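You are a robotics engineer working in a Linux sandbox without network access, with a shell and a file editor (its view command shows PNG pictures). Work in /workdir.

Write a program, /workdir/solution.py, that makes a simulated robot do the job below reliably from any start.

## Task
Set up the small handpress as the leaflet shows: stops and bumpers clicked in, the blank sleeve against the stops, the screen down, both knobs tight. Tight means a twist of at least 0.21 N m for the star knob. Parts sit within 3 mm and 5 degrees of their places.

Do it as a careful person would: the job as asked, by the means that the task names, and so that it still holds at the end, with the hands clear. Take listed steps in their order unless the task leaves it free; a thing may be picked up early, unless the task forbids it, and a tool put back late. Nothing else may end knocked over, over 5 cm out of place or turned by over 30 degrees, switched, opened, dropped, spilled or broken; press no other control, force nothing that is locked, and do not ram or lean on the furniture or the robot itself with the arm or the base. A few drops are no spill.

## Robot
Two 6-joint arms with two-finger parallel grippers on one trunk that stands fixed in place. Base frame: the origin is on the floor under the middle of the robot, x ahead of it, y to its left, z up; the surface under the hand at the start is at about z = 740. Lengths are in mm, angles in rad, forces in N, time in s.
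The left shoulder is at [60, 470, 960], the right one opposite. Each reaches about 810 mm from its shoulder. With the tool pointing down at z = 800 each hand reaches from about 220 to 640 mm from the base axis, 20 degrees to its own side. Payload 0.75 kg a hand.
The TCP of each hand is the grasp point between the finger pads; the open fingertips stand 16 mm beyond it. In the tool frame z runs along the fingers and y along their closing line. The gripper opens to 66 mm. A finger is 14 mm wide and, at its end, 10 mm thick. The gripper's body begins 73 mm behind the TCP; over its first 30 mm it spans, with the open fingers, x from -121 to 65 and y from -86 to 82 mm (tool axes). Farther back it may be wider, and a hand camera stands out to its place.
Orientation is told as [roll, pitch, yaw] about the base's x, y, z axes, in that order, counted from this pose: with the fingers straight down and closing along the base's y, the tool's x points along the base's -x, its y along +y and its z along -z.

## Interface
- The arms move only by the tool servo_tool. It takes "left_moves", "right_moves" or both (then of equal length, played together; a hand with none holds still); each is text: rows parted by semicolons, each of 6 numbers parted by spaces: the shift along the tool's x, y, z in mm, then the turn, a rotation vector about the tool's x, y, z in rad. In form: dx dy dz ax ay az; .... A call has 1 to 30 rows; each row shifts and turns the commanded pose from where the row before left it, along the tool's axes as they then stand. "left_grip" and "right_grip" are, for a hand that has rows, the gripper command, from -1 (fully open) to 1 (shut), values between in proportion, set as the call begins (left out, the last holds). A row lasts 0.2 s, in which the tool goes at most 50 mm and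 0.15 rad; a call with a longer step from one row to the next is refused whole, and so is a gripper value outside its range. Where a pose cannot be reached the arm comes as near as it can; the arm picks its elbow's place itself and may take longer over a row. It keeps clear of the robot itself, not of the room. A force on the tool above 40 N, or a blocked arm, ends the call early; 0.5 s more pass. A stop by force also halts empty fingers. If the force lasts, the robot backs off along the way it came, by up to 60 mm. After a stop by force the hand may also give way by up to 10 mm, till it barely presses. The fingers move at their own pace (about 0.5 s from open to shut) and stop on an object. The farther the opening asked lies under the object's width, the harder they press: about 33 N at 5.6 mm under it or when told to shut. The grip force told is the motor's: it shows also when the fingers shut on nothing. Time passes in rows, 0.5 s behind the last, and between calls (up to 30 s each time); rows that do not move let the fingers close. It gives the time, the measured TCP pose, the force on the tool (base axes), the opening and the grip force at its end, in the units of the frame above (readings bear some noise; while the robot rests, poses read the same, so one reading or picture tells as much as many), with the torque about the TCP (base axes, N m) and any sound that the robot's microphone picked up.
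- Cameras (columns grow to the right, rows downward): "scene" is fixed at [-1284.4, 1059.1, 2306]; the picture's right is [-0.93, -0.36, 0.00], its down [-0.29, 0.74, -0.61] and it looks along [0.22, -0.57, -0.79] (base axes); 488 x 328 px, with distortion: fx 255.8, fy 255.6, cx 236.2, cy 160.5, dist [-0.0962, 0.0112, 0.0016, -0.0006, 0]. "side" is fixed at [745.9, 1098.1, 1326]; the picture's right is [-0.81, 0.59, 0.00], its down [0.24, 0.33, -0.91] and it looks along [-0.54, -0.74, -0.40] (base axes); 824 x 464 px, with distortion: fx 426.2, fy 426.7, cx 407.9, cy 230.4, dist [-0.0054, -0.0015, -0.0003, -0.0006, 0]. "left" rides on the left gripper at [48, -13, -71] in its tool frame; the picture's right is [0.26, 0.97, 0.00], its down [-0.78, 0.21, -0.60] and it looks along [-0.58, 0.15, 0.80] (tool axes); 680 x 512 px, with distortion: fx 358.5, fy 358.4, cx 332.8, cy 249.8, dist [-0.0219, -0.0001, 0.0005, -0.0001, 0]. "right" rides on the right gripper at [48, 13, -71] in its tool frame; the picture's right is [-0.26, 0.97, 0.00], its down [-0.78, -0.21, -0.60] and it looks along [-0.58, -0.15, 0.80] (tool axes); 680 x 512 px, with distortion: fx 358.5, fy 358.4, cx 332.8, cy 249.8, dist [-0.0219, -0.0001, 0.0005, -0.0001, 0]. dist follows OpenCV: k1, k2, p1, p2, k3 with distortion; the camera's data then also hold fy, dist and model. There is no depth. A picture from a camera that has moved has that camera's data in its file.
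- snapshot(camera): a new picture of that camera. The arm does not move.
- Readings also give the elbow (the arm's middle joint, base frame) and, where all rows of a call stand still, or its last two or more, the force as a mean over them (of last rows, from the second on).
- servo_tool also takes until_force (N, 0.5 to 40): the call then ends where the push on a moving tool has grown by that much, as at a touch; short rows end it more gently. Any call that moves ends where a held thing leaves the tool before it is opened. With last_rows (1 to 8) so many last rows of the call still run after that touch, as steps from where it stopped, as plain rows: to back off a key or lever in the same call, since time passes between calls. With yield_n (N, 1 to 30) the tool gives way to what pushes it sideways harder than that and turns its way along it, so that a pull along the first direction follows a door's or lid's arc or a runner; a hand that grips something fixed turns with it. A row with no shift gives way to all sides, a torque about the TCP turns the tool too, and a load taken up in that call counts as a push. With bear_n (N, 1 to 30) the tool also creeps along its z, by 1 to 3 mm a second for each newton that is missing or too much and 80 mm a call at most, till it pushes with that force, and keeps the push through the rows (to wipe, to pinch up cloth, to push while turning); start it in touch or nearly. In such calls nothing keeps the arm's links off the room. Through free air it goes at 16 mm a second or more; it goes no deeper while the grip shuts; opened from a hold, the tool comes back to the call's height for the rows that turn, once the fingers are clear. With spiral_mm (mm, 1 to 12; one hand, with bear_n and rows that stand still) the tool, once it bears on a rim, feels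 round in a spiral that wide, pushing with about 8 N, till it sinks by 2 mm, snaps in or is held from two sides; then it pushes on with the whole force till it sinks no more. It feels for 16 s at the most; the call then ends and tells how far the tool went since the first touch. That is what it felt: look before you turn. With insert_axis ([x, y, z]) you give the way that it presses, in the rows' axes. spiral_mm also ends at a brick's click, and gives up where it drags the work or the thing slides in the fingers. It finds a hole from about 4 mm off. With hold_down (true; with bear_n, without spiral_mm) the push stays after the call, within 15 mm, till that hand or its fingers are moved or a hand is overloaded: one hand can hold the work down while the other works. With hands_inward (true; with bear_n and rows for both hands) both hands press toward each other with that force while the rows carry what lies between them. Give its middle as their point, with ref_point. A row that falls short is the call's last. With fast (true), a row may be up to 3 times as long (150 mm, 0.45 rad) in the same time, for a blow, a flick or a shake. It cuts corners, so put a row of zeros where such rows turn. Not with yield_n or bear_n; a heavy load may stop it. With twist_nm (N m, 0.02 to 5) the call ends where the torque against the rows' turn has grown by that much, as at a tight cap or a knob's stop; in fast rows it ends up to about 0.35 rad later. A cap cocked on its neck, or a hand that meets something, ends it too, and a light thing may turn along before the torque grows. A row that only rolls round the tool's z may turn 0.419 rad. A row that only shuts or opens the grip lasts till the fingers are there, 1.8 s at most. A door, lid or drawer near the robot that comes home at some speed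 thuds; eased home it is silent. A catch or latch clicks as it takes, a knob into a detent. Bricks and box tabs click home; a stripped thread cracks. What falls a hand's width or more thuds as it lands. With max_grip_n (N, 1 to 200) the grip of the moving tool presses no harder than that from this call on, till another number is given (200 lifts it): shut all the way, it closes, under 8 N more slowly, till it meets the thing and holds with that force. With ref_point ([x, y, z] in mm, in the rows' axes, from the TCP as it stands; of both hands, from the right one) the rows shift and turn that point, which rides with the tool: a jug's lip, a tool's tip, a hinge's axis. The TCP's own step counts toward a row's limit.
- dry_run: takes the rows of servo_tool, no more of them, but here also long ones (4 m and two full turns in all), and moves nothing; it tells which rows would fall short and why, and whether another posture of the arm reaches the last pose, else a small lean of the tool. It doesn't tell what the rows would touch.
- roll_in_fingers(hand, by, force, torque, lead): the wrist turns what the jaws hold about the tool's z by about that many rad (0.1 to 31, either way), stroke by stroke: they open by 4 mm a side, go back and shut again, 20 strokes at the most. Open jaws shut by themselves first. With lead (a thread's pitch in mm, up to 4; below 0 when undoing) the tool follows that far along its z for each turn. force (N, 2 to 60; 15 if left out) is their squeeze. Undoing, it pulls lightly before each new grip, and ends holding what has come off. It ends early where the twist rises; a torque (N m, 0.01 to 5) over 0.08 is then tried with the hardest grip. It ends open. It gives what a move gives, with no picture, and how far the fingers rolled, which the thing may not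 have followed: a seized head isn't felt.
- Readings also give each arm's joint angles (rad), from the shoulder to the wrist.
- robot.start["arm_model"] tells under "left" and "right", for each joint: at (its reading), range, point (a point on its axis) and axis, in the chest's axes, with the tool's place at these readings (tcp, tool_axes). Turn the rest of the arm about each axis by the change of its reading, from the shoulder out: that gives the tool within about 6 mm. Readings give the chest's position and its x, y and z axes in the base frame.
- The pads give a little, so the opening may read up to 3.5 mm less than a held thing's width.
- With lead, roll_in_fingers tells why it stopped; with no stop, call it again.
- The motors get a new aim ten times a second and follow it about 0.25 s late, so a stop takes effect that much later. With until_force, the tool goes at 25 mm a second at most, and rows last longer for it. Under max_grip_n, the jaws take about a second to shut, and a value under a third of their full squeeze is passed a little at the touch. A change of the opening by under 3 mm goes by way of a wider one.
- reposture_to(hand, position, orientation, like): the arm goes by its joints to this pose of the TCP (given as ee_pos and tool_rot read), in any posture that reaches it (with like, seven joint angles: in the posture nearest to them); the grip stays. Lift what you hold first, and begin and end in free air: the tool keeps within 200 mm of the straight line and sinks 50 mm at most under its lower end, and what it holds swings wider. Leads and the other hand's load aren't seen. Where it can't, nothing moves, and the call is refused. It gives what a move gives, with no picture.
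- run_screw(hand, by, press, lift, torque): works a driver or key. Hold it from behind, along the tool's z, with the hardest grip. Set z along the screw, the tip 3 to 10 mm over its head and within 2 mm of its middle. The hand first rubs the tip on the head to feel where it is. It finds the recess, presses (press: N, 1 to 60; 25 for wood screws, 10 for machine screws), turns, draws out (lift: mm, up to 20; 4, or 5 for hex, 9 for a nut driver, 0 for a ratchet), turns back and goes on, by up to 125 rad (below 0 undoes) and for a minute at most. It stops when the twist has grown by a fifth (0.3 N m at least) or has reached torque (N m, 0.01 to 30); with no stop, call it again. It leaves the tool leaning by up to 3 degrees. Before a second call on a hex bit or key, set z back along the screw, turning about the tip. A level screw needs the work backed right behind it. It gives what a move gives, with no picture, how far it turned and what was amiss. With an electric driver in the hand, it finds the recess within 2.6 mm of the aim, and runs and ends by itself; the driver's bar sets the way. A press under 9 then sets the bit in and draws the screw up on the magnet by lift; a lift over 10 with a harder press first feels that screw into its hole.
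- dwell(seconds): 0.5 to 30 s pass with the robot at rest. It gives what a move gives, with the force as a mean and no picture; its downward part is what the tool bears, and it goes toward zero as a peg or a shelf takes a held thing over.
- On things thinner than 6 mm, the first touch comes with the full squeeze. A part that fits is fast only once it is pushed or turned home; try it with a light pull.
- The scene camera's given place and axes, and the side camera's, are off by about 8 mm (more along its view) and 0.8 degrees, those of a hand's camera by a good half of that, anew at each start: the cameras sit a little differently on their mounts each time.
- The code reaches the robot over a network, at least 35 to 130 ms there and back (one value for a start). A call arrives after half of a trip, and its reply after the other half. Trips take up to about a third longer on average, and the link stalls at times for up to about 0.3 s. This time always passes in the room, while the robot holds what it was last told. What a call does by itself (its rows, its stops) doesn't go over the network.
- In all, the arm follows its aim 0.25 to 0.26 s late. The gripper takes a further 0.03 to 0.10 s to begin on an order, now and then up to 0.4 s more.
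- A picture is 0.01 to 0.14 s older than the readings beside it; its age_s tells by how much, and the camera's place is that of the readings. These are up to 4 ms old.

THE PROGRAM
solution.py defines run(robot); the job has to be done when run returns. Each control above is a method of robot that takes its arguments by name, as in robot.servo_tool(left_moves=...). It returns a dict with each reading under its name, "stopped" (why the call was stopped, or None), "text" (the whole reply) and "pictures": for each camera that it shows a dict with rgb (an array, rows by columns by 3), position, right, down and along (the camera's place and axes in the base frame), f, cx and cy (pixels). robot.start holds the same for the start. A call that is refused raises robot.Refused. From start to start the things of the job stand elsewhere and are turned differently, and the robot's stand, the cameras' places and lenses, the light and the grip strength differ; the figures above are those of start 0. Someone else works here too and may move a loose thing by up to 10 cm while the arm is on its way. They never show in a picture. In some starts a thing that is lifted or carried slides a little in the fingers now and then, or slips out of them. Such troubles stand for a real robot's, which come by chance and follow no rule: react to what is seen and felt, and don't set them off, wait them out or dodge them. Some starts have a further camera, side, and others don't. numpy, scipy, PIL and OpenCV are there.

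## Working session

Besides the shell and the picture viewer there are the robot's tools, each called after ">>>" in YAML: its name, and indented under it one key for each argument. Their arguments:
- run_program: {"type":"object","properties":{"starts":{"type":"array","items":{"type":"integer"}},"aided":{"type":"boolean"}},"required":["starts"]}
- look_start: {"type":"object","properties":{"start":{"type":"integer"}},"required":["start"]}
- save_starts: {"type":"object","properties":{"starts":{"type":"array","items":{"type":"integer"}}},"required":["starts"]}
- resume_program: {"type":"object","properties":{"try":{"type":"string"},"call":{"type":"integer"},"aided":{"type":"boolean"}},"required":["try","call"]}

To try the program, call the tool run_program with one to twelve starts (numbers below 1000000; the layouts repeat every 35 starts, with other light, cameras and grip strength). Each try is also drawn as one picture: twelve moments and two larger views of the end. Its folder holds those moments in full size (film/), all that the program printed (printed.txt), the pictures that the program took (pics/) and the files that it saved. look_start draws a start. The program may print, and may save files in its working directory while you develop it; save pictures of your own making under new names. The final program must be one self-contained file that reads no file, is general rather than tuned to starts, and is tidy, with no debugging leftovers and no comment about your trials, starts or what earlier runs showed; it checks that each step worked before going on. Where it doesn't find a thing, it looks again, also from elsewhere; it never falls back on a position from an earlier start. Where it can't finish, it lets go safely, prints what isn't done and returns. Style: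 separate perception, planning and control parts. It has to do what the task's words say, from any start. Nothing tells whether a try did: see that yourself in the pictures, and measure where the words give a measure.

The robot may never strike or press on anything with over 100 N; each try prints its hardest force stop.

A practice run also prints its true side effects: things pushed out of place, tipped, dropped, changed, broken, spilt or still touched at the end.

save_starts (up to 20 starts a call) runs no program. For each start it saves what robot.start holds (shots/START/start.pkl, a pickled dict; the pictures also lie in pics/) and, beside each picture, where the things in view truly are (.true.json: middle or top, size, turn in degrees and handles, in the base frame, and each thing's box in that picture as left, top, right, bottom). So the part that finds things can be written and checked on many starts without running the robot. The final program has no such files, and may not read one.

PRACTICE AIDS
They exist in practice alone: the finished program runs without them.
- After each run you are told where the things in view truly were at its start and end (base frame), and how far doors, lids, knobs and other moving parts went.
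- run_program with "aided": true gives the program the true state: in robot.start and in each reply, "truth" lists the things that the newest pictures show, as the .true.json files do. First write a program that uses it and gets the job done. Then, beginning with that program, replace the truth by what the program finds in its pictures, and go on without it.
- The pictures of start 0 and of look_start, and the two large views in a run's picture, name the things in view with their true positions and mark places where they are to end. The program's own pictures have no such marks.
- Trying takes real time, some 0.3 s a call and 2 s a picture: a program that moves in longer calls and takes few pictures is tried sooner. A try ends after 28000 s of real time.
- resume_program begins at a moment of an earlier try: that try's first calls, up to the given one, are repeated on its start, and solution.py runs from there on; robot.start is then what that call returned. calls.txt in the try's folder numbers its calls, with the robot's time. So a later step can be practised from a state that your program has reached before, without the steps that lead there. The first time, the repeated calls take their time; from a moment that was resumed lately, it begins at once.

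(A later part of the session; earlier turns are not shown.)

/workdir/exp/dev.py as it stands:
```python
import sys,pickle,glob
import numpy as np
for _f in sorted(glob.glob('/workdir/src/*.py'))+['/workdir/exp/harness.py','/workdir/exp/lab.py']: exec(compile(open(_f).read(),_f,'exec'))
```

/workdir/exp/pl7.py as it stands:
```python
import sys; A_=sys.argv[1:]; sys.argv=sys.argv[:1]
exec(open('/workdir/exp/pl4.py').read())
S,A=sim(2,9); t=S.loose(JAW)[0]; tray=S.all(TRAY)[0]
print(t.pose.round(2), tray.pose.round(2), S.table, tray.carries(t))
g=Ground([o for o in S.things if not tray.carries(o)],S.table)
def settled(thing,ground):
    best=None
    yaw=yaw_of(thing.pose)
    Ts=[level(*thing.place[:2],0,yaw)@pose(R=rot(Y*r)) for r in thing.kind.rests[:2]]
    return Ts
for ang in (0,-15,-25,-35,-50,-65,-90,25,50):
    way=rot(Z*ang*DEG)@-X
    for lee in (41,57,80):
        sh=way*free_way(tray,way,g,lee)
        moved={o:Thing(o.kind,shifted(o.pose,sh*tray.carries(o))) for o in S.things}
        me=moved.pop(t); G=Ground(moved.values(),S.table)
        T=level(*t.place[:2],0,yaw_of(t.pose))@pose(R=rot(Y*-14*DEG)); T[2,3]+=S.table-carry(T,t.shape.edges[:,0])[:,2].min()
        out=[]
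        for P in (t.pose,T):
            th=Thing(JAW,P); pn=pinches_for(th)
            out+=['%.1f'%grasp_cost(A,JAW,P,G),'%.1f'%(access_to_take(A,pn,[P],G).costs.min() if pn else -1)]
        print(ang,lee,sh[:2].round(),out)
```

>>> run_program:
  starts: [72,85,38,39,40,41,43,45,48,49,52,54]

```text
start 72: the program ran to its end; ended at 2346 s after 1430 calls; force stops 1, the hardest at 40 N; side effects: none; picture: runs/056_start72/film.png
truly, at the start (base frame, mm): press bed middle [522.0, 100.0, 761.0], turned -90.0 degrees; glass platen middle [511.0, 333.0, 762.0], turned -85.0 degrees; blank sleeve middle [503.0, -318.0, 759.0], turned -2.0 degrees; sleeve screen middle [500.0, 472.0, 768.0], turned -85.0 degrees; clamp jaw middle [477.0, -184.0, 752.0], turned -7.0 degrees; clamp jaw middle [697.0, -181.0, 748.0], turned 43.0 degrees; small squeegee middle [631.0, -210.0, 787.0], turned -92.0 degrees; register stop middle [323.0, -57.0, 746.0], turned -64.0 degrees; register stop middle [438.0, -61.0, 746.0], turned -44.0 degrees; register stop middle [462.0, -133.0, 754.0], turned -4.0 degrees; screen bumper middle [511.0, -59.0, 747.0], turned -116.0 degrees; screen bumper middle [627.0, -124.0, 755.0], turned 116.0 degrees; star knob middle [422.0, -174.0, 759.0], turned -92.0 degrees; star knob middle [343.0, -210.0, 759.0], turned -47.0 degrees; fittings board middle [506.0, -221.0, 754.0], turned -92.0 degrees
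truly, at the end (base frame, mm): press bed middle [481.0, 105.0, 761.0], turned -87.0 degrees; glass platen middle [470.0, 130.0, 765.0], turned -87.0 degrees; blank sleeve middle [470.0, 130.0, 771.0], turned 3.0 degrees; sleeve screen middle [475.0, 131.0, 786.0], turned -87.0 degrees; clamp jaw middle [619.0, 186.0, 796.0], turned -85.0 degrees; clamp jaw middle [623.0, 90.0, 796.0], turned -85.0 degrees; small squeegee middle [427.0, 13.0, 800.0], turned -177.0 degrees; screen bumper middle [329.0, 58.0, 769.0], turned -152.0 degrees; star knob middle [616.0, 185.0, 816.0], turned -63.0 degrees; star knob middle [621.0, 89.0, 816.0], turned -93.0 degrees; screen board middle [504.0, 430.0, 749.0], turned -85.0 degrees; fittings board middle [491.0, -225.0, 754.0], turned -92.0 degrees; green t-shirt middle [548.0, 737.0, 766.0]
truly, parts that move: screen hinge turns from 0 (shut) to 65 (open) degrees: -0 at the start, -0 to -0 on the way, 0 at the end
The press is set up.

start 85: the program ran to its end; ended at 1686 s after 1025 calls; force stops 0; side effects: none; picture: runs/056_start85/film.png
truly, at the start (base frame, mm): press bed middle [522.0, -50.0, 761.0], turned -90.0 degrees; glass platen middle [509.0, 152.0, 762.0], turned -87.0 degrees; blank sleeve middle [512.0, -457.0, 759.0], turned 0.0 degrees; sleeve screen middle [472.0, 352.0, 768.0], turned -78.0 degrees; clamp jaw middle [502.0, -316.0, 752.0], turned 163.0 degrees; clamp jaw middle [705.0, -389.0, 748.0], turned -68.0 degrees; small squeegee middle [637.0, -345.0, 787.0], turned -90.0 degrees; register stop middle [482.0, -255.0, 760.0], turned -90.0 degrees; screen bumper middle [525.0, -220.0, 747.0], turned 40.0 degrees; screen bumper middle [568.0, -275.0, 755.0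], turned -156.0 degrees; star knob middle [443.0, -319.0, 759.0], turned -77.0 degrees; star knob middle [427.0, -383.0, 759.0], turned -90.0 degrees; fittings board middle [512.0, -360.0, 754.0], turned -90.0 degrees; screen board middle [503.0, 249.0, 749.0], turned -87.0 degrees; screen hinge middle [664.0, -25.0, 775.0], turned to -0.0 degrees (shut 0.0, open 65.0)
truly, at the end (base frame, mm): press bed middle [479.0, -45.0, 761.0], turned -89.0 degrees; glass platen middle [469.0, -20.0, 765.0], turned -90.0 degrees; blank sleeve middle [468.0, -20.0, 771.0], turned 1.0 degrees; sleeve screen middle [473.0, -21.0, 786.0], turned -89.0 degrees; clamp jaw middle [621.0, 29.0, 796.0], turned -89.0 degrees; clamp jaw middle [621.0, -66.0, 796.0], turned -91.0 degrees; small squeegee middle [419.0, -135.0, 800.0], turned -179.0 degrees; star knob middle [617.0, 29.0, 816.0], turned 24.0 degrees; star knob middle [618.0, -67.0, 816.0], turned 169.0 degrees; fittings board middle [474.0, -361.0, 754.0], turned -90.0 degrees; green t-shirt middle [548.0, 587.0, 766.0]; screen board middle [503.0, 249.0, 749.0], turned -87.0 degrees
truly, parts that move: screen hinge turns from 0 (shut) to 65 (open) degrees: -0 at the start, -0 to -0 on the way, 0 at the end
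The press is set up.

start 38: the program ran to its end; ended at 1620 s after 951 calls; force stops 1, the hardest at 40 N; side effects: none; picture: runs/056_start38/film.png
truly, at the start (base frame, mm): press bed middle [472.0, -50.0, 761.0], turned -90.0 degrees; glass platen middle [450.0, 192.0, 762.0], turned -88.0 degrees; blank sleeve middle [474.0, -487.0, 759.0], turned 0.0 degrees; sleeve screen middle [476.0, 384.0, 768.0], turned -91.0 degrees; clamp jaw middle [548.0, -372.0, 752.0], turned 130.0 degrees; clamp jaw middle [655.0, -383.0, 748.0], turned -137.0 degrees; small squeegee middle [599.0, -375.0, 787.0], turned -90.0 degrees; register stop middle [312.0, -327.0, 754.0], turned -137.0 degrees; register stop middle [467.0, -215.0, 746.0], turned -52.0 degrees; register stop middle [438.0, -218.0, 746.0], turned 35.0 degrees; screen bumper middle [514.0, -304.0, 755.0], turned 2.0 degrees; screen bumper middle [550.0, -250.0, 747.0], turned -175.0 degrees; star knob middle [426.0, -367.0, 759.0], turned -87.0 degrees; star knob middle [423.0, -426.0, 759.0], turned 101.0 degrees; fittings board middle [474.0, -390.0, 754.0], turned -90.0 degrees; screen board middle [446.0, 288.0, 749.0], turned -88.0 degrees
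truly, at the end (base frame, mm): press bed middle [430.0, -45.0, 761.0], turned -89.0 degrees; glass platen middle [420.0, -20.0, 765.0], turned -89.0 degrees; blank sleeve middle [419.0, -20.0, 771.0], turned 1.0 degrees; sleeve screen middle [424.0, -21.0, 786.0], turned -89.0 degrees; clamp jaw middle [572.0, 29.0, 796.0], turned -89.0 degrees; clamp jaw middle [572.0, -66.0, 796.0], turned -88.0 degrees; small squeegee middle [370.0, -137.0, 800.0], turned -179.0 degrees; star knob middle [570.0, -67.0, 816.0], turned -158.0 degrees; star knob middle [568.0, 29.0, 816.0], turned 13.0 degrees; fittings board middle [474.0, -390.0, 754.0], turned -90.0 degrees; green t-shirt middle [498.0, 587.0, 766.0]; screen board middle [446.0, 288.0, 749.0], turned -88.0 degrees
truly, parts that move: screen hinge turns from 0 (shut) to 65 (open) degrees: -0 at the start, -0 to -0 on the way, 0 at the end
The press is set up.

start 39: the program ran to its end; ended at 1692 s after 964 calls; force stops 0; side effects: none; picture: runs/056_start39/film.png
truly, at the start (base frame, mm): press bed middle [472.0, -100.0, 761.0], turned -90.0 degrees; glass platen middle [458.0, 134.0, 762.0], turned -89.0 degrees; blank sleeve middle [462.0, -507.0, 759.0], turned 0.0 degrees; sleeve screen middle [449.0, 332.0, 768.0], turned 89.0 degrees; clamp jaw middle [286.0, -360.0, 748.0], turned 41.0 degrees; clamp jaw middle [659.0, -383.0, 744.0], turned -99.0 degrees; small squeegee middle [587.0, -395.0, 787.0], turned -90.0 degrees; register stop middle [321.0, -251.0, 746.0], turned 107.0 degrees; register stop middle [382.0, -252.0, 746.0], turned 98.0 degrees; screen bumper middle [490.0, -261.0, 747.0], turned 1.0 degrees; screen bumper middle [572.0, -286.0, 755.0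], turned -90.0 degrees; star knob middle [379.0, -353.0, 759.0], turned 138.0 degrees; star knob middle [377.0, -433.0, 759.0], turned -90.0 degrees; fittings board middle [462.0, -410.0, 754.0], turned -90.0 degrees; screen hinge middle [614.0, -75.0, 775.0], turned to -0.0 degrees (shut 0.0, open 65.0); screen board middle [457.0, 231.0, 749.0], turned -89.0 degrees
truly, at the end (base frame, mm): press bed middle [415.0, -114.0, 761.0], turned -96.0 degrees; blank sleeve middle [407.0, -87.0, 771.0], turned -6.0 degrees; sleeve screen middle [413.0, -87.0, 786.0], turned -96.0 degrees; clamp jaw middle [564.0, -54.0, 796.0], turned -96.0 degrees; clamp jaw middle [554.0, -150.0, 796.0], turned -96.0 degrees; small squeegee middle [346.0, -197.0, 800.0], turned 174.0 degrees; star knob middle [560.0, -55.0, 816.0], turned -149.0 degrees; star knob middle [551.0, -150.0, 816.0], turned -25.0 degrees; green t-shirt middle [498.0, 537.0, 766.0]; fittings board middle [462.0, -410.0, 754.0], turned -90.0 degrees; screen board middle [457.0, 231.0, 749.0], turned -89.0 degrees
truly, parts that move: screen hinge turns from 0 (shut) to 65 (open) degrees: -0 at the start, -0 to 0.2 on the way, 0 at the end
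The press is set up.

start 40: the program ran to its end; ended at 1598 s after 968 calls; force stops 0; side effects: none; picture: runs/056_start40/film.png
truly, at the start (base frame, mm): press bed middle [472.0, 0.0, 761.0], turned -90.0 degrees; glass platen middle [441.0, 212.0, 762.0], turned -95.0 degrees; blank sleeve middle [462.0, -407.0, 759.0], turned 0.0 degrees; sleeve screen middle [497.0, 380.0, 768.0], turned -114.0 degrees; clamp jaw middle [415.0, -262.0, 752.0], turned -148.0 degrees; clamp jaw middle [488.0, -476.0, 744.0], turned -91.0 degrees; small squeegee middle [587.0, -295.0, 787.0], turned -90.0 degrees; register stop middle [324.0, -161.0, 746.0], turned 156.0 degrees; register stop middle [408.0, -161.0, 746.0], turned -16.0 degrees; register stop middle [432.0, -205.0, 760.0], turned -90.0 degrees; screen bumper middle [532.0, -205.0, 761.0], turned -90.0 degrees; star knob middle [355.0, -230.0, 759.0], turned 75.0 degrees; star knob middle [358.0, -349.0, 759.0], turned 57.0 degrees; fittings board middle [462.0, -310.0, 754.0], turned -90.0 degrees; screen hinge middle [614.0, 25.0, 775.0], turned to -0.0 degrees (shut 0.0, open 65.0)
truly, at the end (base frame, mm): press bed middle [434.0, 3.0, 761.0], turned -89.0 degrees; glass platen middle [423.0, 28.0, 765.0], turned -89.0 degrees; blank sleeve middle [422.0, 28.0, 771.0], turned -179.0 degrees; sleeve screen middle [428.0, 27.0, 786.0], turned -89.0 degrees; clamp jaw middle [574.0, 80.0, 796.0], turned -86.0 degrees; clamp jaw middle [577.0, -16.0, 796.0], turned -86.0 degrees; small squeegee middle [376.0, -89.0, 800.0], turned -179.0 degrees; star knob middle [573.0, -17.0, 816.0], turned -30.0 degrees; star knob middle [571.0, 79.0, 816.0], turned 100.0 degrees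; screen board middle [450.0, 309.0, 749.0], turned -95.0 degrees; fittings board middle [462.0, -310.0, 754.0], turned -90.0 degrees; green t-shirt middle [498.0, 637.0, 766.0]
truly, parts that move: screen hinge turns from 0 (shut) to 65 (open) degrees: -0 at the start, -0 to -0 on the way, 0 at the end
The press is set up.

start 41: the program ran to its end; ended at 1548 s after 853 calls; force stops 0; side effects: none; picture: runs/056_start41/film.png
truly, at the start (base frame, mm): press bed middle [472.0, 0.0, 761.0], turned -90.0 degrees; glass platen middle [467.0, 222.0, 762.0], turned -83.0 degrees; blank sleeve middle [462.0, -407.0, 759.0], turned 0.0 degrees; sleeve screen middle [450.0, 360.0, 768.0], turned -83.0 degrees; clamp jaw middle [384.0, -465.0, 744.0], turned 179.0 degrees; clamp jaw middle [283.0, -290.0, 750.0], turned 148.0 degrees; small squeegee middle [587.0, -295.0, 787.0], turned -90.0 degrees; register stop middle [344.0, -150.0, 746.0], turned -98.0 degrees; register stop middle [433.0, -172.0, 746.0], turned 30.0 degrees; screen bumper middle [482.0, -205.0, 761.0], turned -90.0 degrees; screen bumper middle [547.0, -152.0, 747.0], turned 51.0 degrees; star knob middle [377.0, -265.0, 759.0], turned -90.0 degrees; star knob middle [368.0, -319.0, 759.0], turned 127.0 degrees; fittings board middle [462.0, -310.0, 754.0], turned -90.0 degrees; screen board middle [455.0, 318.0, 749.0], turned -83.0 degrees; screen hinge middle [614.0, 25.0, 775.0], turned to -0.0 degrees (shut 0.0, open 65.0)
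truly, at the end (base frame, mm): press bed middle [425.0, 4.0, 761.0], turned -87.0 degrees; glass platen middle [414.0, 29.0, 765.0], turned -87.0 degrees; blank sleeve middle [413.0, 29.0, 771.0], turned -177.0 degrees; sleeve screen middle [418.0, 30.0, 786.0], turned -87.0 degrees; clamp jaw middle [563.0, 86.0, 796.0], turned -87.0 degrees; clamp jaw middle [568.0, -11.0, 796.0], turned -89.0 degrees; small squeegee middle [371.0, -89.0, 800.0], turned -177.0 degrees; star knob middle [560.0, 85.0, 816.0], turned -49.0 degrees; star knob middle [565.0, -11.0, 816.0], turned -171.0 degrees; screen board middle [455.0, 318.0, 749.0], turned -83.0 degrees; green t-shirt middle [498.0, 637.0, 766.0]; fittings board middle [463.0, -310.0, 754.0], turned -90.0 degrees
truly, parts that move: screen hinge turns from 0 (shut) to 65 (open) degrees: -0 at the start, -0 to -0 on the way, 0 at the end
The press is set up.

start 43: the program ran to its end; ended at 1888 s after 1143 calls; force stops 0; side effects: none; picture: runs/056_start43/film.png
truly, at the start (base frame, mm): press bed middle [522.0, -50.0, 761.0], turned -90.0 degrees; glass platen middle [535.0, 185.0, 762.0], turned -94.0 degrees; blank sleeve middle [514.0, -463.0, 759.0], turned 1.0 degrees; sleeve screen middle [545.0, 323.0, 768.0], turned -94.0 degrees; clamp jaw middle [330.0, -403.0, 748.0], turned 105.0 degrees; clamp jaw middle [480.0, -541.0, 744.0], turned 163.0 degrees; small squeegee middle [636.0, -348.0, 787.0], turned -89.0 degrees; register stop middle [331.0, -290.0, 746.0], turned -70.0 degrees; register stop middle [389.0, -202.0, 746.0], turned 105.0 degrees; register stop middle [515.0, -217.0, 746.0], turned 79.0 degrees; screen bumper middle [539.0, -279.0,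 755.0], turned -125.0 degrees; screen bumper middle [620.0, -215.0, 747.0], turned -141.0 degrees; star knob middle [402.0, -338.0, 759.0], turned -161.0 degrees; star knob middle [483.0, -401.0, 759.0], turned 18.0 degrees; screen hinge middle [664.0, -25.0, 775.0], turned to -0.0 degrees (shut 0.0, open 65.0); screen board middle [542.0, 281.0, 749.0], turned -94.0 degrees
truly, at the end (base frame, mm): press bed middle [480.0, -45.0, 761.0], turned -88.0 degrees; glass platen middle [469.0, -20.0, 765.0], turned -88.0 degrees; blank sleeve middle [469.0, -20.0, 771.0], turned 2.0 degrees; sleeve screen middle [474.0, -18.0, 786.0], turned -89.0 degrees; clamp jaw middle [622.0, -64.0, 796.0], turned -89.0 degrees; clamp jaw middle [621.0, 32.0, 796.0], turned -91.0 degrees; small squeegee middle [422.0, -137.0, 800.0], turned -179.0 degrees; star knob middle [620.0, -65.0, 816.0], turned -96.0 degrees; star knob middle [617.0, 31.0, 816.0], turned 98.0 degrees; fittings board middle [513.0, -366.0, 754.0], turned -89.0 degrees; green t-shirt middle [548.0, 587.0, 766.0]; screen board middle [542.0, 281.0, 749.0], turned -94.0 degrees
truly, parts that move: screen hinge turns from 0 (shut) to 65 (open) degrees: -0 at the start, -0 to -0 on the way, 0 at the end
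The press is set up.

start 45: the program ran to its end; ended at 2253 s after 1355 calls; force stops 0; side effects: none; picture: runs/056_start45/film.png
truly, at the start (base frame, mm): press bed middle [472.0, 50.0, 761.0], turned -90.0 degrees; glass platen middle [470.0, 275.0, 762.0], turned -98.0 degrees; blank sleeve middle [462.0, -357.0, 759.0], turned 0.0 degrees; sleeve screen middle [443.0, 434.0, 768.0], turned 81.0 degrees; clamp jaw middle [473.0, -417.0, 744.0], turned 155.0 degrees; clamp jaw middle [523.0, -287.0, 758.0], turned -159.0 degrees; small squeegee middle [587.0, -245.0, 787.0], turned -90.0 degrees; register stop middle [319.0, -98.0, 746.0], turned 154.0 degrees; register stop middle [412.0, -105.0, 746.0], turned -156.0 degrees; register stop middle [432.0, -155.0, 760.0], turned -90.0 degrees; screen bumper middle [498.0, -133.0, 755.0], turned 135.0 degrees; screen bumper middle [552.0, -107.0, 747.0], turned 4.0 degrees; star knob middle [393.0, -223.0, 759.0], turned 95.0 degrees; star knob middle [377.0, -283.0, 759.0], turned -90.0 degrees; fittings board middle [462.0, -260.0, 754.0], turned -90.0 degrees; screen hinge middle [614.0, 75.0, 775.0], turned to -0.0 degrees (shut 0.0, open 65.0)
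truly, at the end (base frame, mm): press bed middle [435.0, 56.0, 761.0], turned -90.0 degrees; glass platen middle [424.0, 81.0, 765.0], turned -90.0 degrees; blank sleeve middle [424.0, 82.0, 771.0], turned 0.0 degrees; sleeve screen middle [429.0, 80.0, 786.0], turned -89.0 degrees; clamp jaw middle [576.0, 131.0, 796.0], turned -89.0 degrees; clamp jaw middle [577.0, 35.0, 796.0], turned -89.0 degrees; small squeegee middle [374.0, -35.0, 800.0], turned -180.0 degrees; star knob middle [573.0, 130.0, 816.0], turned -174.0 degrees; star knob middle [574.0, 34.0, 816.0], turned 168.0 degrees; screen board middle [483.0, 371.0, 749.0], turned -98.0 degrees; green t-shirt middle [498.0, 687.0, 766.0]; fittings board middle [462.0, -259.0, 754.0], turned -90.0 degrees
truly, parts that move: screen hinge turns from 0 (shut) to 65 (open) degrees: -0 at the start, -0 to 0.1 on the way, 0 at the end
The press is set up.

start 48: the program ran to its end; ended at 1595 s after 913 calls; force stops 0; side effects: none; picture: runs/056_start48/film.png
truly, at the start (base frame, mm): press bed middle [472.0, 0.0, 761.0], turned -90.0 degrees; glass platen middle [468.0, 226.0, 762.0], turned -85.0 degrees; blank sleeve middle [445.0, -414.0, 759.0], turned 0.0 degrees; sleeve screen middle [456.0, 365.0, 768.0], turned -85.0 degrees; clamp jaw middle [629.0, -154.0, 744.0], turned 87.0 degrees; clamp jaw middle [505.0, -497.0, 744.0], turned -54.0 degrees; small squeegee middle [569.0, -302.0, 787.0], turned -90.0 degrees; register stop middle [300.0, -243.0, 754.0], turned 1.0 degrees; register stop middle [336.0, -192.0, 754.0], turned 71.0 degrees; register stop middle [423.0, -153.0, 746.0], turned 99.0 degrees; screen bumper middle [464.0, -212.0, 761.0],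 turned -90.0 degrees; screen bumper middle [547.0, -221.0, 755.0], turned -125.0 degrees; star knob middle [392.0, -289.0, 759.0], turned -25.0 degrees; star knob middle [325.0, -333.0, 759.0], turned 52.0 degrees; screen hinge middle [614.0, 25.0, 775.0], turned to -0.0 degrees (shut 0.0, open 65.0); screen board middle [460.0, 323.0, 749.0], turned -85.0 degrees
truly, at the end (base frame, mm): press bed middle [433.0, 1.0, 761.0], turned -89.0 degrees; glass platen middle [423.0, 27.0, 765.0], turned -89.0 degrees; blank sleeve middle [422.0, 27.0, 771.0], turned -179.0 degrees; sleeve screen middle [429.0, 26.0, 786.0], turned -89.0 degrees; clamp jaw middle [576.0, -20.0, 796.0], turned -92.0 degrees; clamp jaw middle [574.0, 76.0, 796.0], turned -90.0 degrees; small squeegee middle [375.0, -89.0, 800.0], turned -179.0 degrees; star knob middle [571.0, 76.0, 816.0], turned 49.0 degrees; star knob middle [573.0, -20.0, 816.0], turned 130.0 degrees; screen board middle [460.0, 323.0, 749.0], turned -85.0 degrees; fittings board middle [445.0, -316.0, 754.0], turned -90.0 degrees; green t-shirt middle [498.0, 637.0, 766.0]
truly, parts that move: screen hinge turns from 0 (shut) to 65 (open) degrees: -0 at the start, -0 to 1.5 on the way, 0 at the end
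The press is set up.

start 49: the program ran to its end; ended at 1640 s after 944 calls; force stops 0; side effects: none; picture: runs/056_start49/film.png
truly, at the start (base frame, mm): press bed middle [472.0, 0.0, 761.0], turned -90.0 degrees; glass platen middle [462.0, 217.0, 762.0], turned -98.0 degrees; blank sleeve middle [462.0, -407.0, 759.0], turned 0.0 degrees; sleeve screen middle [481.0, 355.0, 768.0], turned -98.0 degrees; clamp jaw middle [466.0, -267.0, 759.0], turned 35.0 degrees; clamp jaw middle [476.0, -496.0, 744.0], turned -122.0 degrees; small squeegee middle [587.0, -295.0, 787.0], turned -90.0 degrees; register stop middle [293.0, -167.0, 746.0], turned 31.0 degrees; register stop middle [382.0, -205.0, 760.0], turned -90.0 degrees; register stop middle [432.0, -205.0, 760.0], turned -90.0 degrees; screen bumper middle [489.0, -174.0, 747.0], turned 118.0 degrees; screen bumper middle [532.0, -205.0, 761.0], turned -90.0 degrees; star knob middle [377.0, -265.0, 759.0], turned -90.0 degrees; star knob middle [359.0, -330.0, 759.0], turned 10.0 degrees; fittings board middle [462.0, -310.0, 754.0], turned -90.0 degrees; screen hinge middle [614.0, 25.0, 775.0], turned to -0.0 degrees (shut 0.0, open 65.0)
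truly, at the end (base frame, mm): press bed middle [431.0, 3.0, 761.0], turned -88.0 degrees; glass platen middle [420.0, 28.0, 765.0], turned -88.0 degrees; blank sleeve middle [419.0, 29.0, 771.0], turned -178.0 degrees; sleeve screen middle [425.0, 28.0, 786.0], turned -88.0 degrees; clamp jaw middle [570.0, 81.0, 796.0], turned -88.0 degrees; clamp jaw middle [574.0, -15.0, 796.0], turned -89.0 degrees; small squeegee middle [372.0, -89.0, 800.0], turned -178.0 degrees; screen bumper middle [278.0, -41.0, 769.0], turned 34.0 degrees; screen bumper middle [274.0, 87.0, 769.0], turned 32.0 degrees; star knob middle [567.0, 81.0, 816.0], turned -99.0 degrees; star knob middle [570.0, -15.0, 816.0], turned 97.0 degrees; fittings board middle [462.0, -310.0, 754.0], turned -90.0 degrees; screen board middle [475.0, 313.0, 749.0], turned -98.0 degrees; green t-shirt middle [498.0, 637.0, 766.0]
truly, parts that move: screen hinge turns from 0 (shut) to 65 (open) degrees: -0 at the start, -0 to 1.8 on the way, 0 at the end
The press is set up.

start 52: the program ran to its end; ended at 1141 s after 729 calls; force stops 0; side effects: none; picture: runs/056_start52/film.png
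truly, at the start (base frame, mm): press bed middle [472.0, -100.0, 761.0], turned -90.0 degrees; glass platen middle [480.0, 135.0, 762.0], turned -79.0 degrees; blank sleeve middle [462.0, -507.0, 759.0], turned 0.0 degrees; sleeve screen middle [455.0, 272.0, 768.0], turned -79.0 degrees; clamp jaw middle [482.0, -583.0, 744.0], turned -146.0 degrees; clamp jaw middle [682.0, -366.0, 744.0], turned 127.0 degrees; small squeegee middle [587.0, -395.0, 787.0], turned -90.0 degrees; register stop middle [382.0, -305.0, 760.0], turned -90.0 degrees; register stop middle [432.0, -305.0, 760.0], turned -90.0 degrees; screen bumper middle [482.0, -305.0, 761.0], turned -90.0 degrees; screen bumper middle [507.0, -258.0, 747.0], turned -64.0 degrees; star knob middle [415.0, -377.0, 759.0], turned -117.0 degrees; star knob middle [377.0, -433.0, 759.0], turned -90.0 degrees; screen board middle [462.0, 231.0, 749.0], turned -79.0 degrees; fittings board middle [462.0, -410.0, 754.0], turned -90.0 degrees; screen hinge middle [614.0, -75.0, 775.0], turned to -0.0 degrees (shut 0.0, open 65.0)
truly, at the end (base frame, mm): press bed middle [429.0, -95.0, 761.0], turned -88.0 degrees; glass platen middle [418.0, -70.0, 765.0], turned -88.0 degrees; blank sleeve middle [287.0, -250.0, 741.0], turned 0.0 degrees; sleeve screen middle [455.0, 272.0, 768.0], turned -79.0 degrees; clamp jaw middle [482.0, -583.0, 744.0], turned -146.0 degrees; clamp jaw middle [682.0, -366.0, 744.0], turned 127.0 degrees; small squeegee middle [566.0, -396.0, 787.0], turned -90.0 degrees; screen bumper middle [276.0, -138.0, 769.0], turned -136.0 degrees; star knob middle [394.0, -379.0, 759.0], turned -117.0 degrees; star knob middle [356.0, -435.0, 759.0], turned -90.0 degrees; fittings board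 middle [441.0, -412.0, 754.0], turned -90.0 degrees; green t-shirt middle [498.0, 537.0, 766.0]; screen board middle [462.0, 231.0, 749.0], turned -79.0 degrees
truly, parts that move: screen hinge turns from 0 (shut) to 65 (open) degrees: -0 at the start, -0 to -0 on the way, -0 at the end
Stopped: the sleeve lies where no hand can get at it. Not fitted: sleeve, screen, jaw, jaw, knob, knob, squeegee

start 54: the program ran to its end; ended at 1725 s after 1046 calls; force stops 1, the hardest at 40 N; side effects: none; picture: runs/056_start54/film.png
truly, at the start (base frame, mm): press bed middle [472.0, 50.0, 761.0], turned -90.0 degrees; glass platen middle [476.0, 278.0, 762.0], turned -87.0 degrees; blank sleeve middle [462.0, -357.0, 759.0], turned 0.0 degrees; sleeve screen middle [468.0, 417.0, 768.0], turned -87.0 degrees; clamp jaw middle [429.0, -434.0, 744.0], turned -77.0 degrees; clamp jaw middle [644.0, -268.0, 748.0], turned -96.0 degrees; small squeegee middle [587.0, -245.0, 787.0], turned -90.0 degrees; register stop middle [377.0, -102.0, 746.0], turned -127.0 degrees; register stop middle [424.0, -104.0, 746.0], turned 23.0 degrees; screen bumper middle [482.0, -155.0, 761.0], turned -90.0 degrees; screen bumper middle [524.0, -101.0, 747.0], turned 149.0 degrees; star knob middle [353.0, -208.0, 759.0], turned 85.0 degrees; star knob middle [360.0, -272.0, 759.0], turned 43.0 degrees; fittings board middle [462.0, -260.0, 754.0], turned -90.0 degrees; screen hinge middle [614.0, 75.0, 775.0], turned to -0.0 degrees (shut 0.0, open 65.0); screen board middle [470.0, 375.0, 749.0], turned -87.0 degrees
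truly, at the end (base frame, mm): press bed middle [429.0, 56.0, 761.0], turned -88.0 degrees; glass platen middle [418.0, 81.0, 765.0], turned -88.0 degrees; blank sleeve middle [418.0, 81.0, 771.0], turned 2.0 degrees; sleeve screen middle [423.0, 81.0, 786.0], turned -88.0 degrees; clamp jaw middle [568.0, 134.0, 796.0], turned -88.0 degrees; clamp jaw middle [572.0, 39.0, 796.0], turned -88.0 degrees; small squeegee middle [374.0, -36.0, 800.0], turned -178.0 degrees; star knob middle [569.0, 38.0, 816.0], turned 131.0 degrees; star knob middle [566.0, 134.0, 816.0], turned 101.0 degrees; screen board middle [470.0, 375.0, 749.0], turned -87.0 degrees; green t-shirt middle [498.0, 687.0, 766.0]; fittings board middle [461.0, -260.0, 754.0], turned -90.0 degrees
truly, parts that move: screen hinge turns from 0 (shut) to 65 (open) degrees: -0 at the start, -0 to 1.1 on the way, 0 at the end
The press is set up.
```

```bash
cd /workdir; for d in runs/056_*; do echo "== $d"; grep -h "SETBACK\|jaw reversed\|no view\|^tray\|put back" $d/log.txt | sed 's/SETBACK Failure(//' | cut -c1-95 | uniq | head -14; done; grep -n "CHECKPOINT s6" -A42 runs/056_start52/log.txt | grep -v drag | cut -c1-150
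```

```text
== runs/056_start38
== runs/056_start39
'the stop has slid in the fingers') t 211 141 
'the right arm was held back') t 234 152 
  put back [ 323.88 -254.86  766.48]
  put back [ 484.01 -184.03  809.21]
'the fingers lost their hold') t 1453 835 
== runs/056_start40
'the jaw slipped from the fingers') t 670 452 
'the jaw slipped from the fingers') t 721 481 
== runs/056_start41
'the jaw is not where it was') t 588 366 
== runs/056_start43
  put back [531.58 183.77 772.82]
'the stop does not go in') t 445 294 
'the stop is not where it was') t 487 314 
== runs/056_start45
'the stop is not where it was') t 234 161 
'the fingers missed the stop') t 337 227 
'the bumper does not go in') t 615 414 
'the bumper does not go in') t 714 475 
  put back [281.82 -35.01 788.5 ]
'the jaw is not where it was') t 1103 743 
  put back [331.12  29.21 809.61]
  put back [329.53  13.15 815.78]
'the jaw is not where it was') t 1377 891 
  no view line 2117, in run
'the squeegee does not go down the slot') t 2167 1300 
  no view line 2117, in run
== runs/056_start48
== runs/056_start49
'the knob is not where it was') t 808 522 
'the knob slipped from the fingers') t 853 549 
== runs/056_start52
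'the fingers lost their hold') t 404 271 
tray [-63.   0.   0.] [-61.55   0.2   -0.33] [-62.33  -1.06   0.03]
tray [-24.47 -11.41   0.  ] [-23.64 -10.46   0.11] [-86.63 -11.69   0.07]
'the sleeve lies where no hand can get at it') t 838 546 
'the sleeve lies where no hand can get at it') t 864 561 
'the sleeve lies where no hand can get at it') t 890 576 
'the sleeve lies where no hand can get at it') t 916 591 
'the sleeve lies where no hand can get at it') t 942 606 
'the sleeve lies where no hand can get at it') t 968 621 
'the sleeve lies where no hand can get at it') t 994 636 
'the sleeve lies where no hand can get at it') t 1020 651 
'the sleeve lies where no hand can get at it') t 1047 666 
'the sleeve lies where no hand can get at it') t 1073 681 
'the sleeve lies where no hand can get at it') t 1099 696 
== runs/056_start54
'the bumper does not go in') t 445 303 
'the bumper does not go in') t 544 366 
  put back [332.08  10.96 791.38]
== runs/056_start72
'the stop does not go in') t 290 181 
'the stop does not go in') t 390 246 
  put back [316.09 -56.99 760.91]
'the stop does not go in') t 561 365 
'the stop does not go in') t 656 427 
  put back [430.83 -60.36 759.96]
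'the bumper is not where it was') t 850 557 
tray [-63.   0.   0.] [-61.55  -0.82   0.39] [-61.26  -1.69   0.12]
tray [-49.85 -23.24   0.  ] [-48.89 -23.17   0.11] [-110.23  -24.68    0.17]
tray [93.96 21.13 -0.  ] [93.26 20.53  0.44] [-15.44  -4.38   0.19]
== runs/056_start85
'the jaw is not where it was') t 596 398 
tray [-40.   0.   0.] [-37.67  -0.2    0.06] [-38.82  -1.08   0.1 ]
'the jaw has slid in the fingers') t 857 563 
116:CHECKPOINT s6 260 386.7
117-leg sleeve [ 453.92 -512.38  758.6 ] 0.9   t 387
118-  reach sleeve right tilt 0 66.0 [ 0.28 -0.95  0.08 -0.04 -0.04  0.07] 0.83
119-  inhand [ 0.39  0.13  0.25 -0.04  0.08 -0.19] 0.83 open 43.3
120-leg sleeve [ 455.06 -512.04  787.89] 0.7 held  t 399
121-SETBACK Failure('the fingers lost their hold') t 404 271 
122-  recognise bed 0.78 [ 0.25 -0.25 -0.25  0.17  0.19  0.06]
123-  bed [-0.02 -0.01 -0.04  0.    0.28  0.  ] 0.78
124-  recognise sleeve 0.34 [-3.48  1.49 -8.03  0.01 -0.02  0.49]
125-  search sleeve 0.94 [ 494. -247.  740.] t0 y-180 0.25 [ 558. -132.  789.] t0 y89
126-  miss sleeve [  76.13 -173.    -28.58    0.02   -0.21   -0.51]
127-leg sleeve [ 493.62 -246.99  739.98] inf   t 432
128-  aside inf
129-  recognise tray 0.72 [-0.05 -0.94  1.2  -0.15  0.12  0.06]
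130-  reach tray right tilt -25 50.0 [ 0.01 -2.87  0.03  0.13 -0.28  0.05] 0.70
140-  recognise tray 0.71 [-0.74  2.54  0.32 -0.12  0.01  0.65]
141-tray [-63.   0.   0.] [-61.55   0.2   -0.33] [-62.33  -1.06   0.03]
142-  recognise sleeve 0.92 [ 0.45 -0.14 -0.48  0.01  0.04  0.01]
143-leg sleeve [ 494.07 -247.13  739.5 ] inf   t 482
144-  aside inf
145-  recognise tray 0.72 [-0.02 -0.18  0.87 -0.14  0.01 -0.07]
146-  reach tray right tilt -5 50.0 [-0.03 -2.23  0.04 -0.1  -0.24  0.22] 0.76
152-  recognise tray 0.70 [-0.62  2.24  0.36 -0.09 -0.01  0.28]
153-tray [-24.47 -11.41   0.  ] [-23.64 -10.46   0.11] [-86.63 -11.69   0.07]
154-  recognise sleeve 0.92 [ 0.01  0.2  -0.03  0.01  0.02  0.01]
155-leg sleeve [ 494.09 -246.92  739.47] inf   t 520
156-  aside inf
157-  recognise tray 0.72 [-0.22  0.01  0.37 -0.11  0.01 -0.02]
158-  push sleeve [28.  0.  0.]
```

```bash
cd /workdir; for r in 72 54 45 43; do echo "== $r"; n=$(grep -n -m1 "does not go in" runs/056_start$r/log.txt | cut -d: -f1); sed -n "$((n-19)),$((n-10))p" runs/056_start$r/log.txt | cut -c1-125; sed -n "$((n-9)),$((n-1))p" runs/056_start$r/log.txt | sed 's/.*\] \[\([^]]*\)\]$/[\1]/' | tr '\n' ' '; echo; done; for r in 38 54 72; do grep -n -i "force on the tool\|limit" runs/056_start$r/calls.txt | cut -c1-200 | head -2; done; head -c 400 runs/056_start38/calls.txt
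```

```text
== 72
   proud [-1.29 -0.95]
CHECKPOINT s1 114 193.1
leg stop [318.93 -58.17 745.68] 1.0   t 193
  reach stop left tilt 10 52.0 [-0.84 -1.81 -0.01 -0.    0.01  0.  ] 0.61
  inhand [ 0.13  0.06  0.07  0.06  2.11 -0.05] 0.45 open 19.9
leg stop [318.48 -60.41 773.54] 0.7 held  t 204
  inhand [-0.07  0.11 -0.05  0.01 -0.04 -0.01] 0.50 open 19.9
  bed [-0.12  0.07 -0.59  0.22 -0.09 -0.37] 0.72
  tap 0 1 [2.25 4.  ] [2.6  4.01] [ 3.13  4.13 -1.06] [ 3.64  3.9  -1.17]
  tap 1 2 [0.25 0.  ] [-0.09 -0.72] [ 0.48 -0.34 -1.82] [ 1.56 -0.4  -3.13]
[ 1.22  0.11 -3.17] [ 1.5  -0.51 -2.97] [ 1.18  0.14 -2.88] [ 1.92 -0.17 -3.11] [ 1.8  -1.79 -1.45] [ 1.99 -0.17 -3.23] [-0.58 -1.64 -1.24] [-0.7   0.75 -1.17] [ 2.88  1.99 -0.97] 
== 54
  bed [-0.28  0.59 -0.47 -0.19 -0.14 -0.26] 0.71
  set [ 1.33  0.45  0.27 -0.14 -0.71 -0.2 ]
leg bumper [331.45  15.02 776.95] 0.8   t 345
  reach bumper left tilt -5 50.0 [ 1.25 -2.44  0.04 -0.01 -0.   -0.  ] 0.64
  inhand [ 0.25  0.31  0.06  0.06 -0.01  0.02] 0.55 open 18.5
leg bumper [330.8   14.93 801.07] 0.6 held  t 361
  inhand [ 0.09  0.2  -0.    0.07  0.01  0.02] 0.57 open 18.5
  bed [ 0.63 -0.48  0.48  0.06  0.    0.19] 0.70
  tap 0 1 [2. 4.] [3.85 3.14] [ 3.26  3.49 -0.54] [ 3.19  3.46 -0.63]
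  tap 1 1 [0. 0.] [0.94 0.21] [ 0.67  0.46 -1.22] [ 1.03  0.44 -1.72]
[-0.93 -0.91 -0.81] [ 1.2   0.28 -3.61] [-0.44  0.76 -0.83] [ 1.69  0.19 -3.6 ] [-2.19  1.44 -0.85] [ 1.13  0.43 -3.7 ] [ 2.62  2.48 -0.71] [ 1.    2.1  -0.91] [-1.3  -0.07 -0.8 ] 
== 45
  bed [-0.37  1.09  2.07 -0.    0.14  0.11] 0.78
  set [ 0.13 -1.51 -0.42 -0.38  0.58 -0.25]
leg bumper [282.66 -35.29 778.53] 0.9   t 531
  reach bumper right tilt 0 50.0 [-0.32 -0.49 -0.02  0.    0.01 -0.  ] 0.72
  inhand [-0.62 -0.54 -0.4  -0.11  1.63  0.01] 0.49 open 18.4
leg bumper [284.39 -35.38 808.39] 0.7 held  t 544
  inhand [ 0.02 -0.29 -0.03 -0.08  0.02  0.01] 0.71 open 18.4
  bed [-0.11  0.15  0.29 -0.07  0.1  -0.07] 0.73
  tap 0 1 [-2.25  3.75] [-1.2   2.62] [-0.92  3.83 -0.36] [-0.36  5.19 -0.55]
  tap 1 1 [0. 0.] [ 0.49 -0.51] [ 1.08  0.5  -2.18] [ 1.18  0.63 -2.28]
[ 0.99  1.05 -2.26] [ 0.69  3.36 -0.75] [ 1.4   0.51 -2.48] [ 1.48  0.68 -2.37] [ 2.54  3.32 -0.45] [ 3.48  1.35 -0.37] [ 0.47  0.34 -2.36] [-2.8  -0.12 -0.55] [-3.7   0.23 -0.35] 
== 43
   press 12 -0.7961873656421403 ['heard: snap']
CHECKPOINT s3 187 276.4
leg stop [ 328.29 -291.75  746.07] 4.0   t 276
  reach stop right tilt 45 42.0 [-1.4   0.23 -0.   -0.02  0.03  0.23] 0.43
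  inhand [ 0.77 -0.02 -2.7  -0.03 19.8   0.1 ] 0.20 open 19.3
leg stop [ 326.9  -289.83  778.6 ] 1.0 held  t 294
  inhand [ 0.98  0.03 -2.57 -0.   20.8   0.  ] 0.23 open 19.3
  bed [-1.8   1.32  0.55  0.06 -0.1   0.01] 0.62
  tap 0 2 [-3.25 -3.25] [-4.06 -4.19] [-2.85 -2.77  3.5 ] [-1.72 -2.16 -0.94]
  tap 1 1 [-0.25  0.5 ] [-1.25 -0.72] [0.23 0.25 1.8 ] [ 0.79  0.94 -0.04]
[0.18 3.04 0.37] [ 0.83 -1.03 -0.48] [ 0.15 -1.38 -1.09] [ 0.22  1.72 -0.08] [1.72 1.37 0.38] [ 3.18 -0.89  3.12] [0.89 0.22 2.5 ] [ 0.9  -3.41  2.97] [4.15 0.16 3.75] 
1 0.8 s reposture_to
2 1.6 s reposture_to
3 3.7 s servo_tool
4 3.8 s snapshot
5 3.9 s snapshot
6 6.6 s servo_tool
7 6.7 s snapshot
8 6.8 s snapshot
9 9.5 s servo_tool
10 9.6 s snapshot
11 9.7 s snapshot
12 11.5 s servo_tool
13 11.6 s snapshot
14 11.7 s snapshot
15 14.2 s servo_tool
16 14.3 s snapshot
17 14.4 s snapshot
18 16.7 s servo_tool
19 16.8 s snapshot
20 16.9 s snapshot
21 20.6 s servo_tool
```

```bash
cd /workdir; for r in 38 54 72; do grep -h "force on" runs/056_start$r/trace.txt runs/056_start$r/log.txt | sed 's/|.*|//' | cut -c1-150 | head -2; done; grep -B7 -A3 "squeegee does not go" runs/056_start45/log.txt | cut -c1-140; sed -n 158,176p runs/056_start52/log.txt | grep "push\|leg" | cut -c1-100; grep -c . exp/pl7.py; sed -n 14,40p exp/pl4.py | cut -c1-170
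```

```text
152 r  1 q  1.07  0.93  1.02 -0.05  1.20  0.52  ['stops so far: 1, the hardest at 40 N', 'stopped in row 1 (right hand): the force on the tool passed 
409 l  1 q  0.99  0.47  1.90 -0.01  0.79  0.44  ['stops so far: 1, the hardest at 40 N', 'stopped in row 1 (left hand): the force on the tool passed i
906 l  6 q -0.35  0.65  1.01  0.58  1.83  1.41  ['stops so far: 2, the hardest at 40 N', 'stopped in row 5 (right hand): the force on the tool passed 
906 r  6 q -0.19  0.64  1.03  0.63  1.86  1.62  ['stops so far: 2, the hardest at 40 N', 'stopped in row 5 (right hand): the force on the tool passed 
    raise Failure(f"the {arm.name} arm was {stopped}")
<run_path>.Failure: the left arm was held back

  tap 0 2 [0.  4.5] [-0.36  3.08] [1.03 5.34 4.49] [1.56 6.4  4.48]
  tap 1 6 [-0.75  0.  ] [-1.21  1.46] [-11.26   1.63  -6.14]
  found squeegee right 1 [-11.26   1.63  -6.14] 4.48 [ 0.35 -0.04 -0.94]
   squeegee left 11.547738807023848
SETBACK Failure('the squeegee does not go down the slot') t 2167 1300 
  recognise bed 0.73 [-1.44 -0.59 -1.01  0.33 -0.18  0.42]
  bed [-0.14  0.69  0.23  0.09 -0.13 -0.42] 0.90
leg squeegee [ 327.21 -467.23  937.34] 0.3 held  t 2185
  push sleeve [28.  0.  0.]
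leg sleeve [ 491.25 -248.42  739.56] inf   t 553
  push sleeve [28.  0.  0.]
leg sleeve [ 490.16 -249.46  739.66] inf   t 589
  push sleeve [-28.   0.   0.]
leg sleeve [ 467.1  -249.57  739.5 ] inf   t 624
  push sleeve [-28.   0.   0.]
22
def settle(S,t,tray):
    if t.kind is JAW and not tray.carries(t) and 0.3<tilt_of(t.pose)<1:
        T=level(*t.place[:2],0,yaw_of(t.pose))@pose(R=rot(Y*-14*DEG)); T[2,3]+=S.table-carry(T,t.shape.edges[:,0])[:,2].min(); t.pose=T
def sim(s,upto=None):
    S,A=setup(s); out='%d:'%s; t0=time.time()
    for n,(kind,seat) in enumerate(LEAFLET):
        if S.loose(SCREEN): out+=pull(S,A)
        if n==upto: return S,A
        C=S.loose(kind)
        if not C: out+=' ?'; continue
        for rnd in range(3):
            legs=[plan_leg(A,t,S.bed.pose,seat,gr(S,t),2) for t in C]; t,leg=min(zip(C,legs),key=lambda p:p[1].cost); C=[t]
            if np.isfinite(leg.cost):
                out+=' %s%.0f%s%s'%(kind.name[:2],leg.cost,'s'*leg.staged,'h'*(leg.take.arm is not leg.leave.arm)+('/%.0f'%(leg.leave.arc/DEG) if leg.leave.arc else ''));
            out+=' %s![%s t%.0f]'%(kind.name,t.place.round(),tilt_of(t.pose)/DEG)
            L=plan_move_aside(A,t,S.bed.pose,gr(S,t))
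            if L.take: t.pose=L.leave.pose; out+=' aside%.0f'%L.cost; continue
            sh=[(tr,x) for tr in S.all(TRAY) if (x:=plan_tray_shift(A,t,tr,S.things,S.table)) is not None]
            if sh: S.put(sh[0][0],shifted(sh[0][0].pose,sh[0][1])); out+=' tray%s'%sh[0][1][:2].round(); settle(S,t,sh[0][0]); continue
            try: a,T,w=plan_push(A,t,gr(S,t)); t.pose=shifted(t.pose,w-3*unit(w)); out+=' push%s'%w[:2].round()
            except Failure: out+=' NOPUSH'; break
        else: out+=' GIVEUP'
        S.settle(t,seat)
    print(out,'%.0fs'%(time.time()-t0),flush=True)
if __name__=='__main__':
    for s in map(int,sys.argv[1:]): sim(s)
```

```bash
cd /workdir; for r in 38 54; do n=$(grep -n -m1 "force on" runs/056_start$r/trace.txt | cut -d: -f1); sed -n "$((n-3)),$((n+1))p" runs/056_start$r/trace.txt | cut -c1-150; echo; done; grep -B1 -A3 "^CHECKPOINT s[0-9]* 1[45][0-9] " runs/056_start38/log.txt | cut -c1-120;  grep -B2 -A1 "^CHECKPOINT s[0-9]* 4[012][0-9] " runs/056_start54/log.txt | cut -c1-120; sed -n "904,907p" runs/056_start72/calls.txt;  grep -h "^90[4-7] " runs/056_start72/trace.txt | cut -c1-110
```

```text
149 r  8 q  1.07  0.93  1.02 -0.06  1.19  0.54 | dq   -1.2    7.9    1.3    3.3   -1.5   -2.3 | lag   -1.8   -9.1   -4.2   -1.9   -0.1   -1.2 | sag   
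150 r  1 q  1.07  0.93  1.02 -0.06  1.19  0.54 | dq    0.4    0.4   -0.3   -1.4   -0.4   -0.1 | lag   -3.4   -2.5    1.0    2.6   -7.7   -3.4 | sag   
151 r  8 q  1.07  0.93  1.02 -0.05  1.19  0.53 | dq   -1.8    0.1   -0.4    4.7   -0.5   -6.5 | lag   -1.2    0.3   -2.9   -3.4   -1.3    3.0 | sag   
152 r  1 q  1.07  0.93  1.02 -0.05  1.20  0.52 | dq   -6.6    0.1   -0.5   -0.8    8.7   -5.6 | lag    5.4    0.2   -2.3   -2.6  -10.0    8.6 | sag   
154 r  3 q  1.06  0.91  0.99 -0.05  1.26  0.52 | dq   -1.7  -18.8  -22.9    1.2   56.4   -6.8 | lag   -1.3  -49.3   -0.9   -0.0   -4.5    3.0 | sag   

406 l  6 q  1.00  0.46  1.90 -0.01  0.80  0.44 | dq    0.1    5.5   -2.7    0.0    1.5    3.1 | lag   -0.5   -6.6   -7.0   -0.4   -1.6   -1.7 | sag   
407 l  2 q  1.00  0.47  1.90 -0.01  0.79  0.44 | dq    0.1    8.6   -0.1   -0.4   -6.2   -0.6 | lag   -0.4   -0.1   -4.3    0.0  -11.0    2.0 | sag   
408 l  8 q  1.00  0.47  1.90 -0.01  0.79  0.44 | dq   -0.8    0.8   -1.6    1.8    1.3   -1.0 | lag    0.4    1.5   -8.4   -2.1   -1.4    2.4 | sag   
409 l  1 q  0.99  0.47  1.90 -0.01  0.79  0.44 | dq   -4.0    0.1    0.8    0.7   -1.3    0.6 | lag    4.4    1.4   -9.2   -2.9   -0.0    1.8 | sag   
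411 l  3 q  1.00  0.42  1.89 -0.01  0.86  0.44 | dq    0.5  -52.9  -14.8    3.2   68.9    0.8 | lag   -1.0  -31.0  -13.1   -1.0    4.8    3.4 | sag   

  miss bumper [ 0.25 -0.14  2.4   0.49  0.58  0.  ]
   press 12 1.2180615761259332 ['heard: snap']
CHECKPOINT s5 421 624.3
leg bumper [ 487.1  -151.6   761.23] 1.2   t 624
904 1363.3 s snapshot
905 1363.4 s snapshot
906 1365.0 s servo_tool
907 1365.0 s snapshot
906 l  6 q -0.35  0.65  1.01  0.58  1.83  1.41 | dq -197.7  137.2 -191.8  -31.8  387.3 -346.9 | lag  -75.5   -
906 r  6 q -0.19  0.64  1.03  0.63  1.86  1.62 | dq  -38.6  130.9 -195.8   12.0  435.5 -121.2 | lag -241.4   1
```

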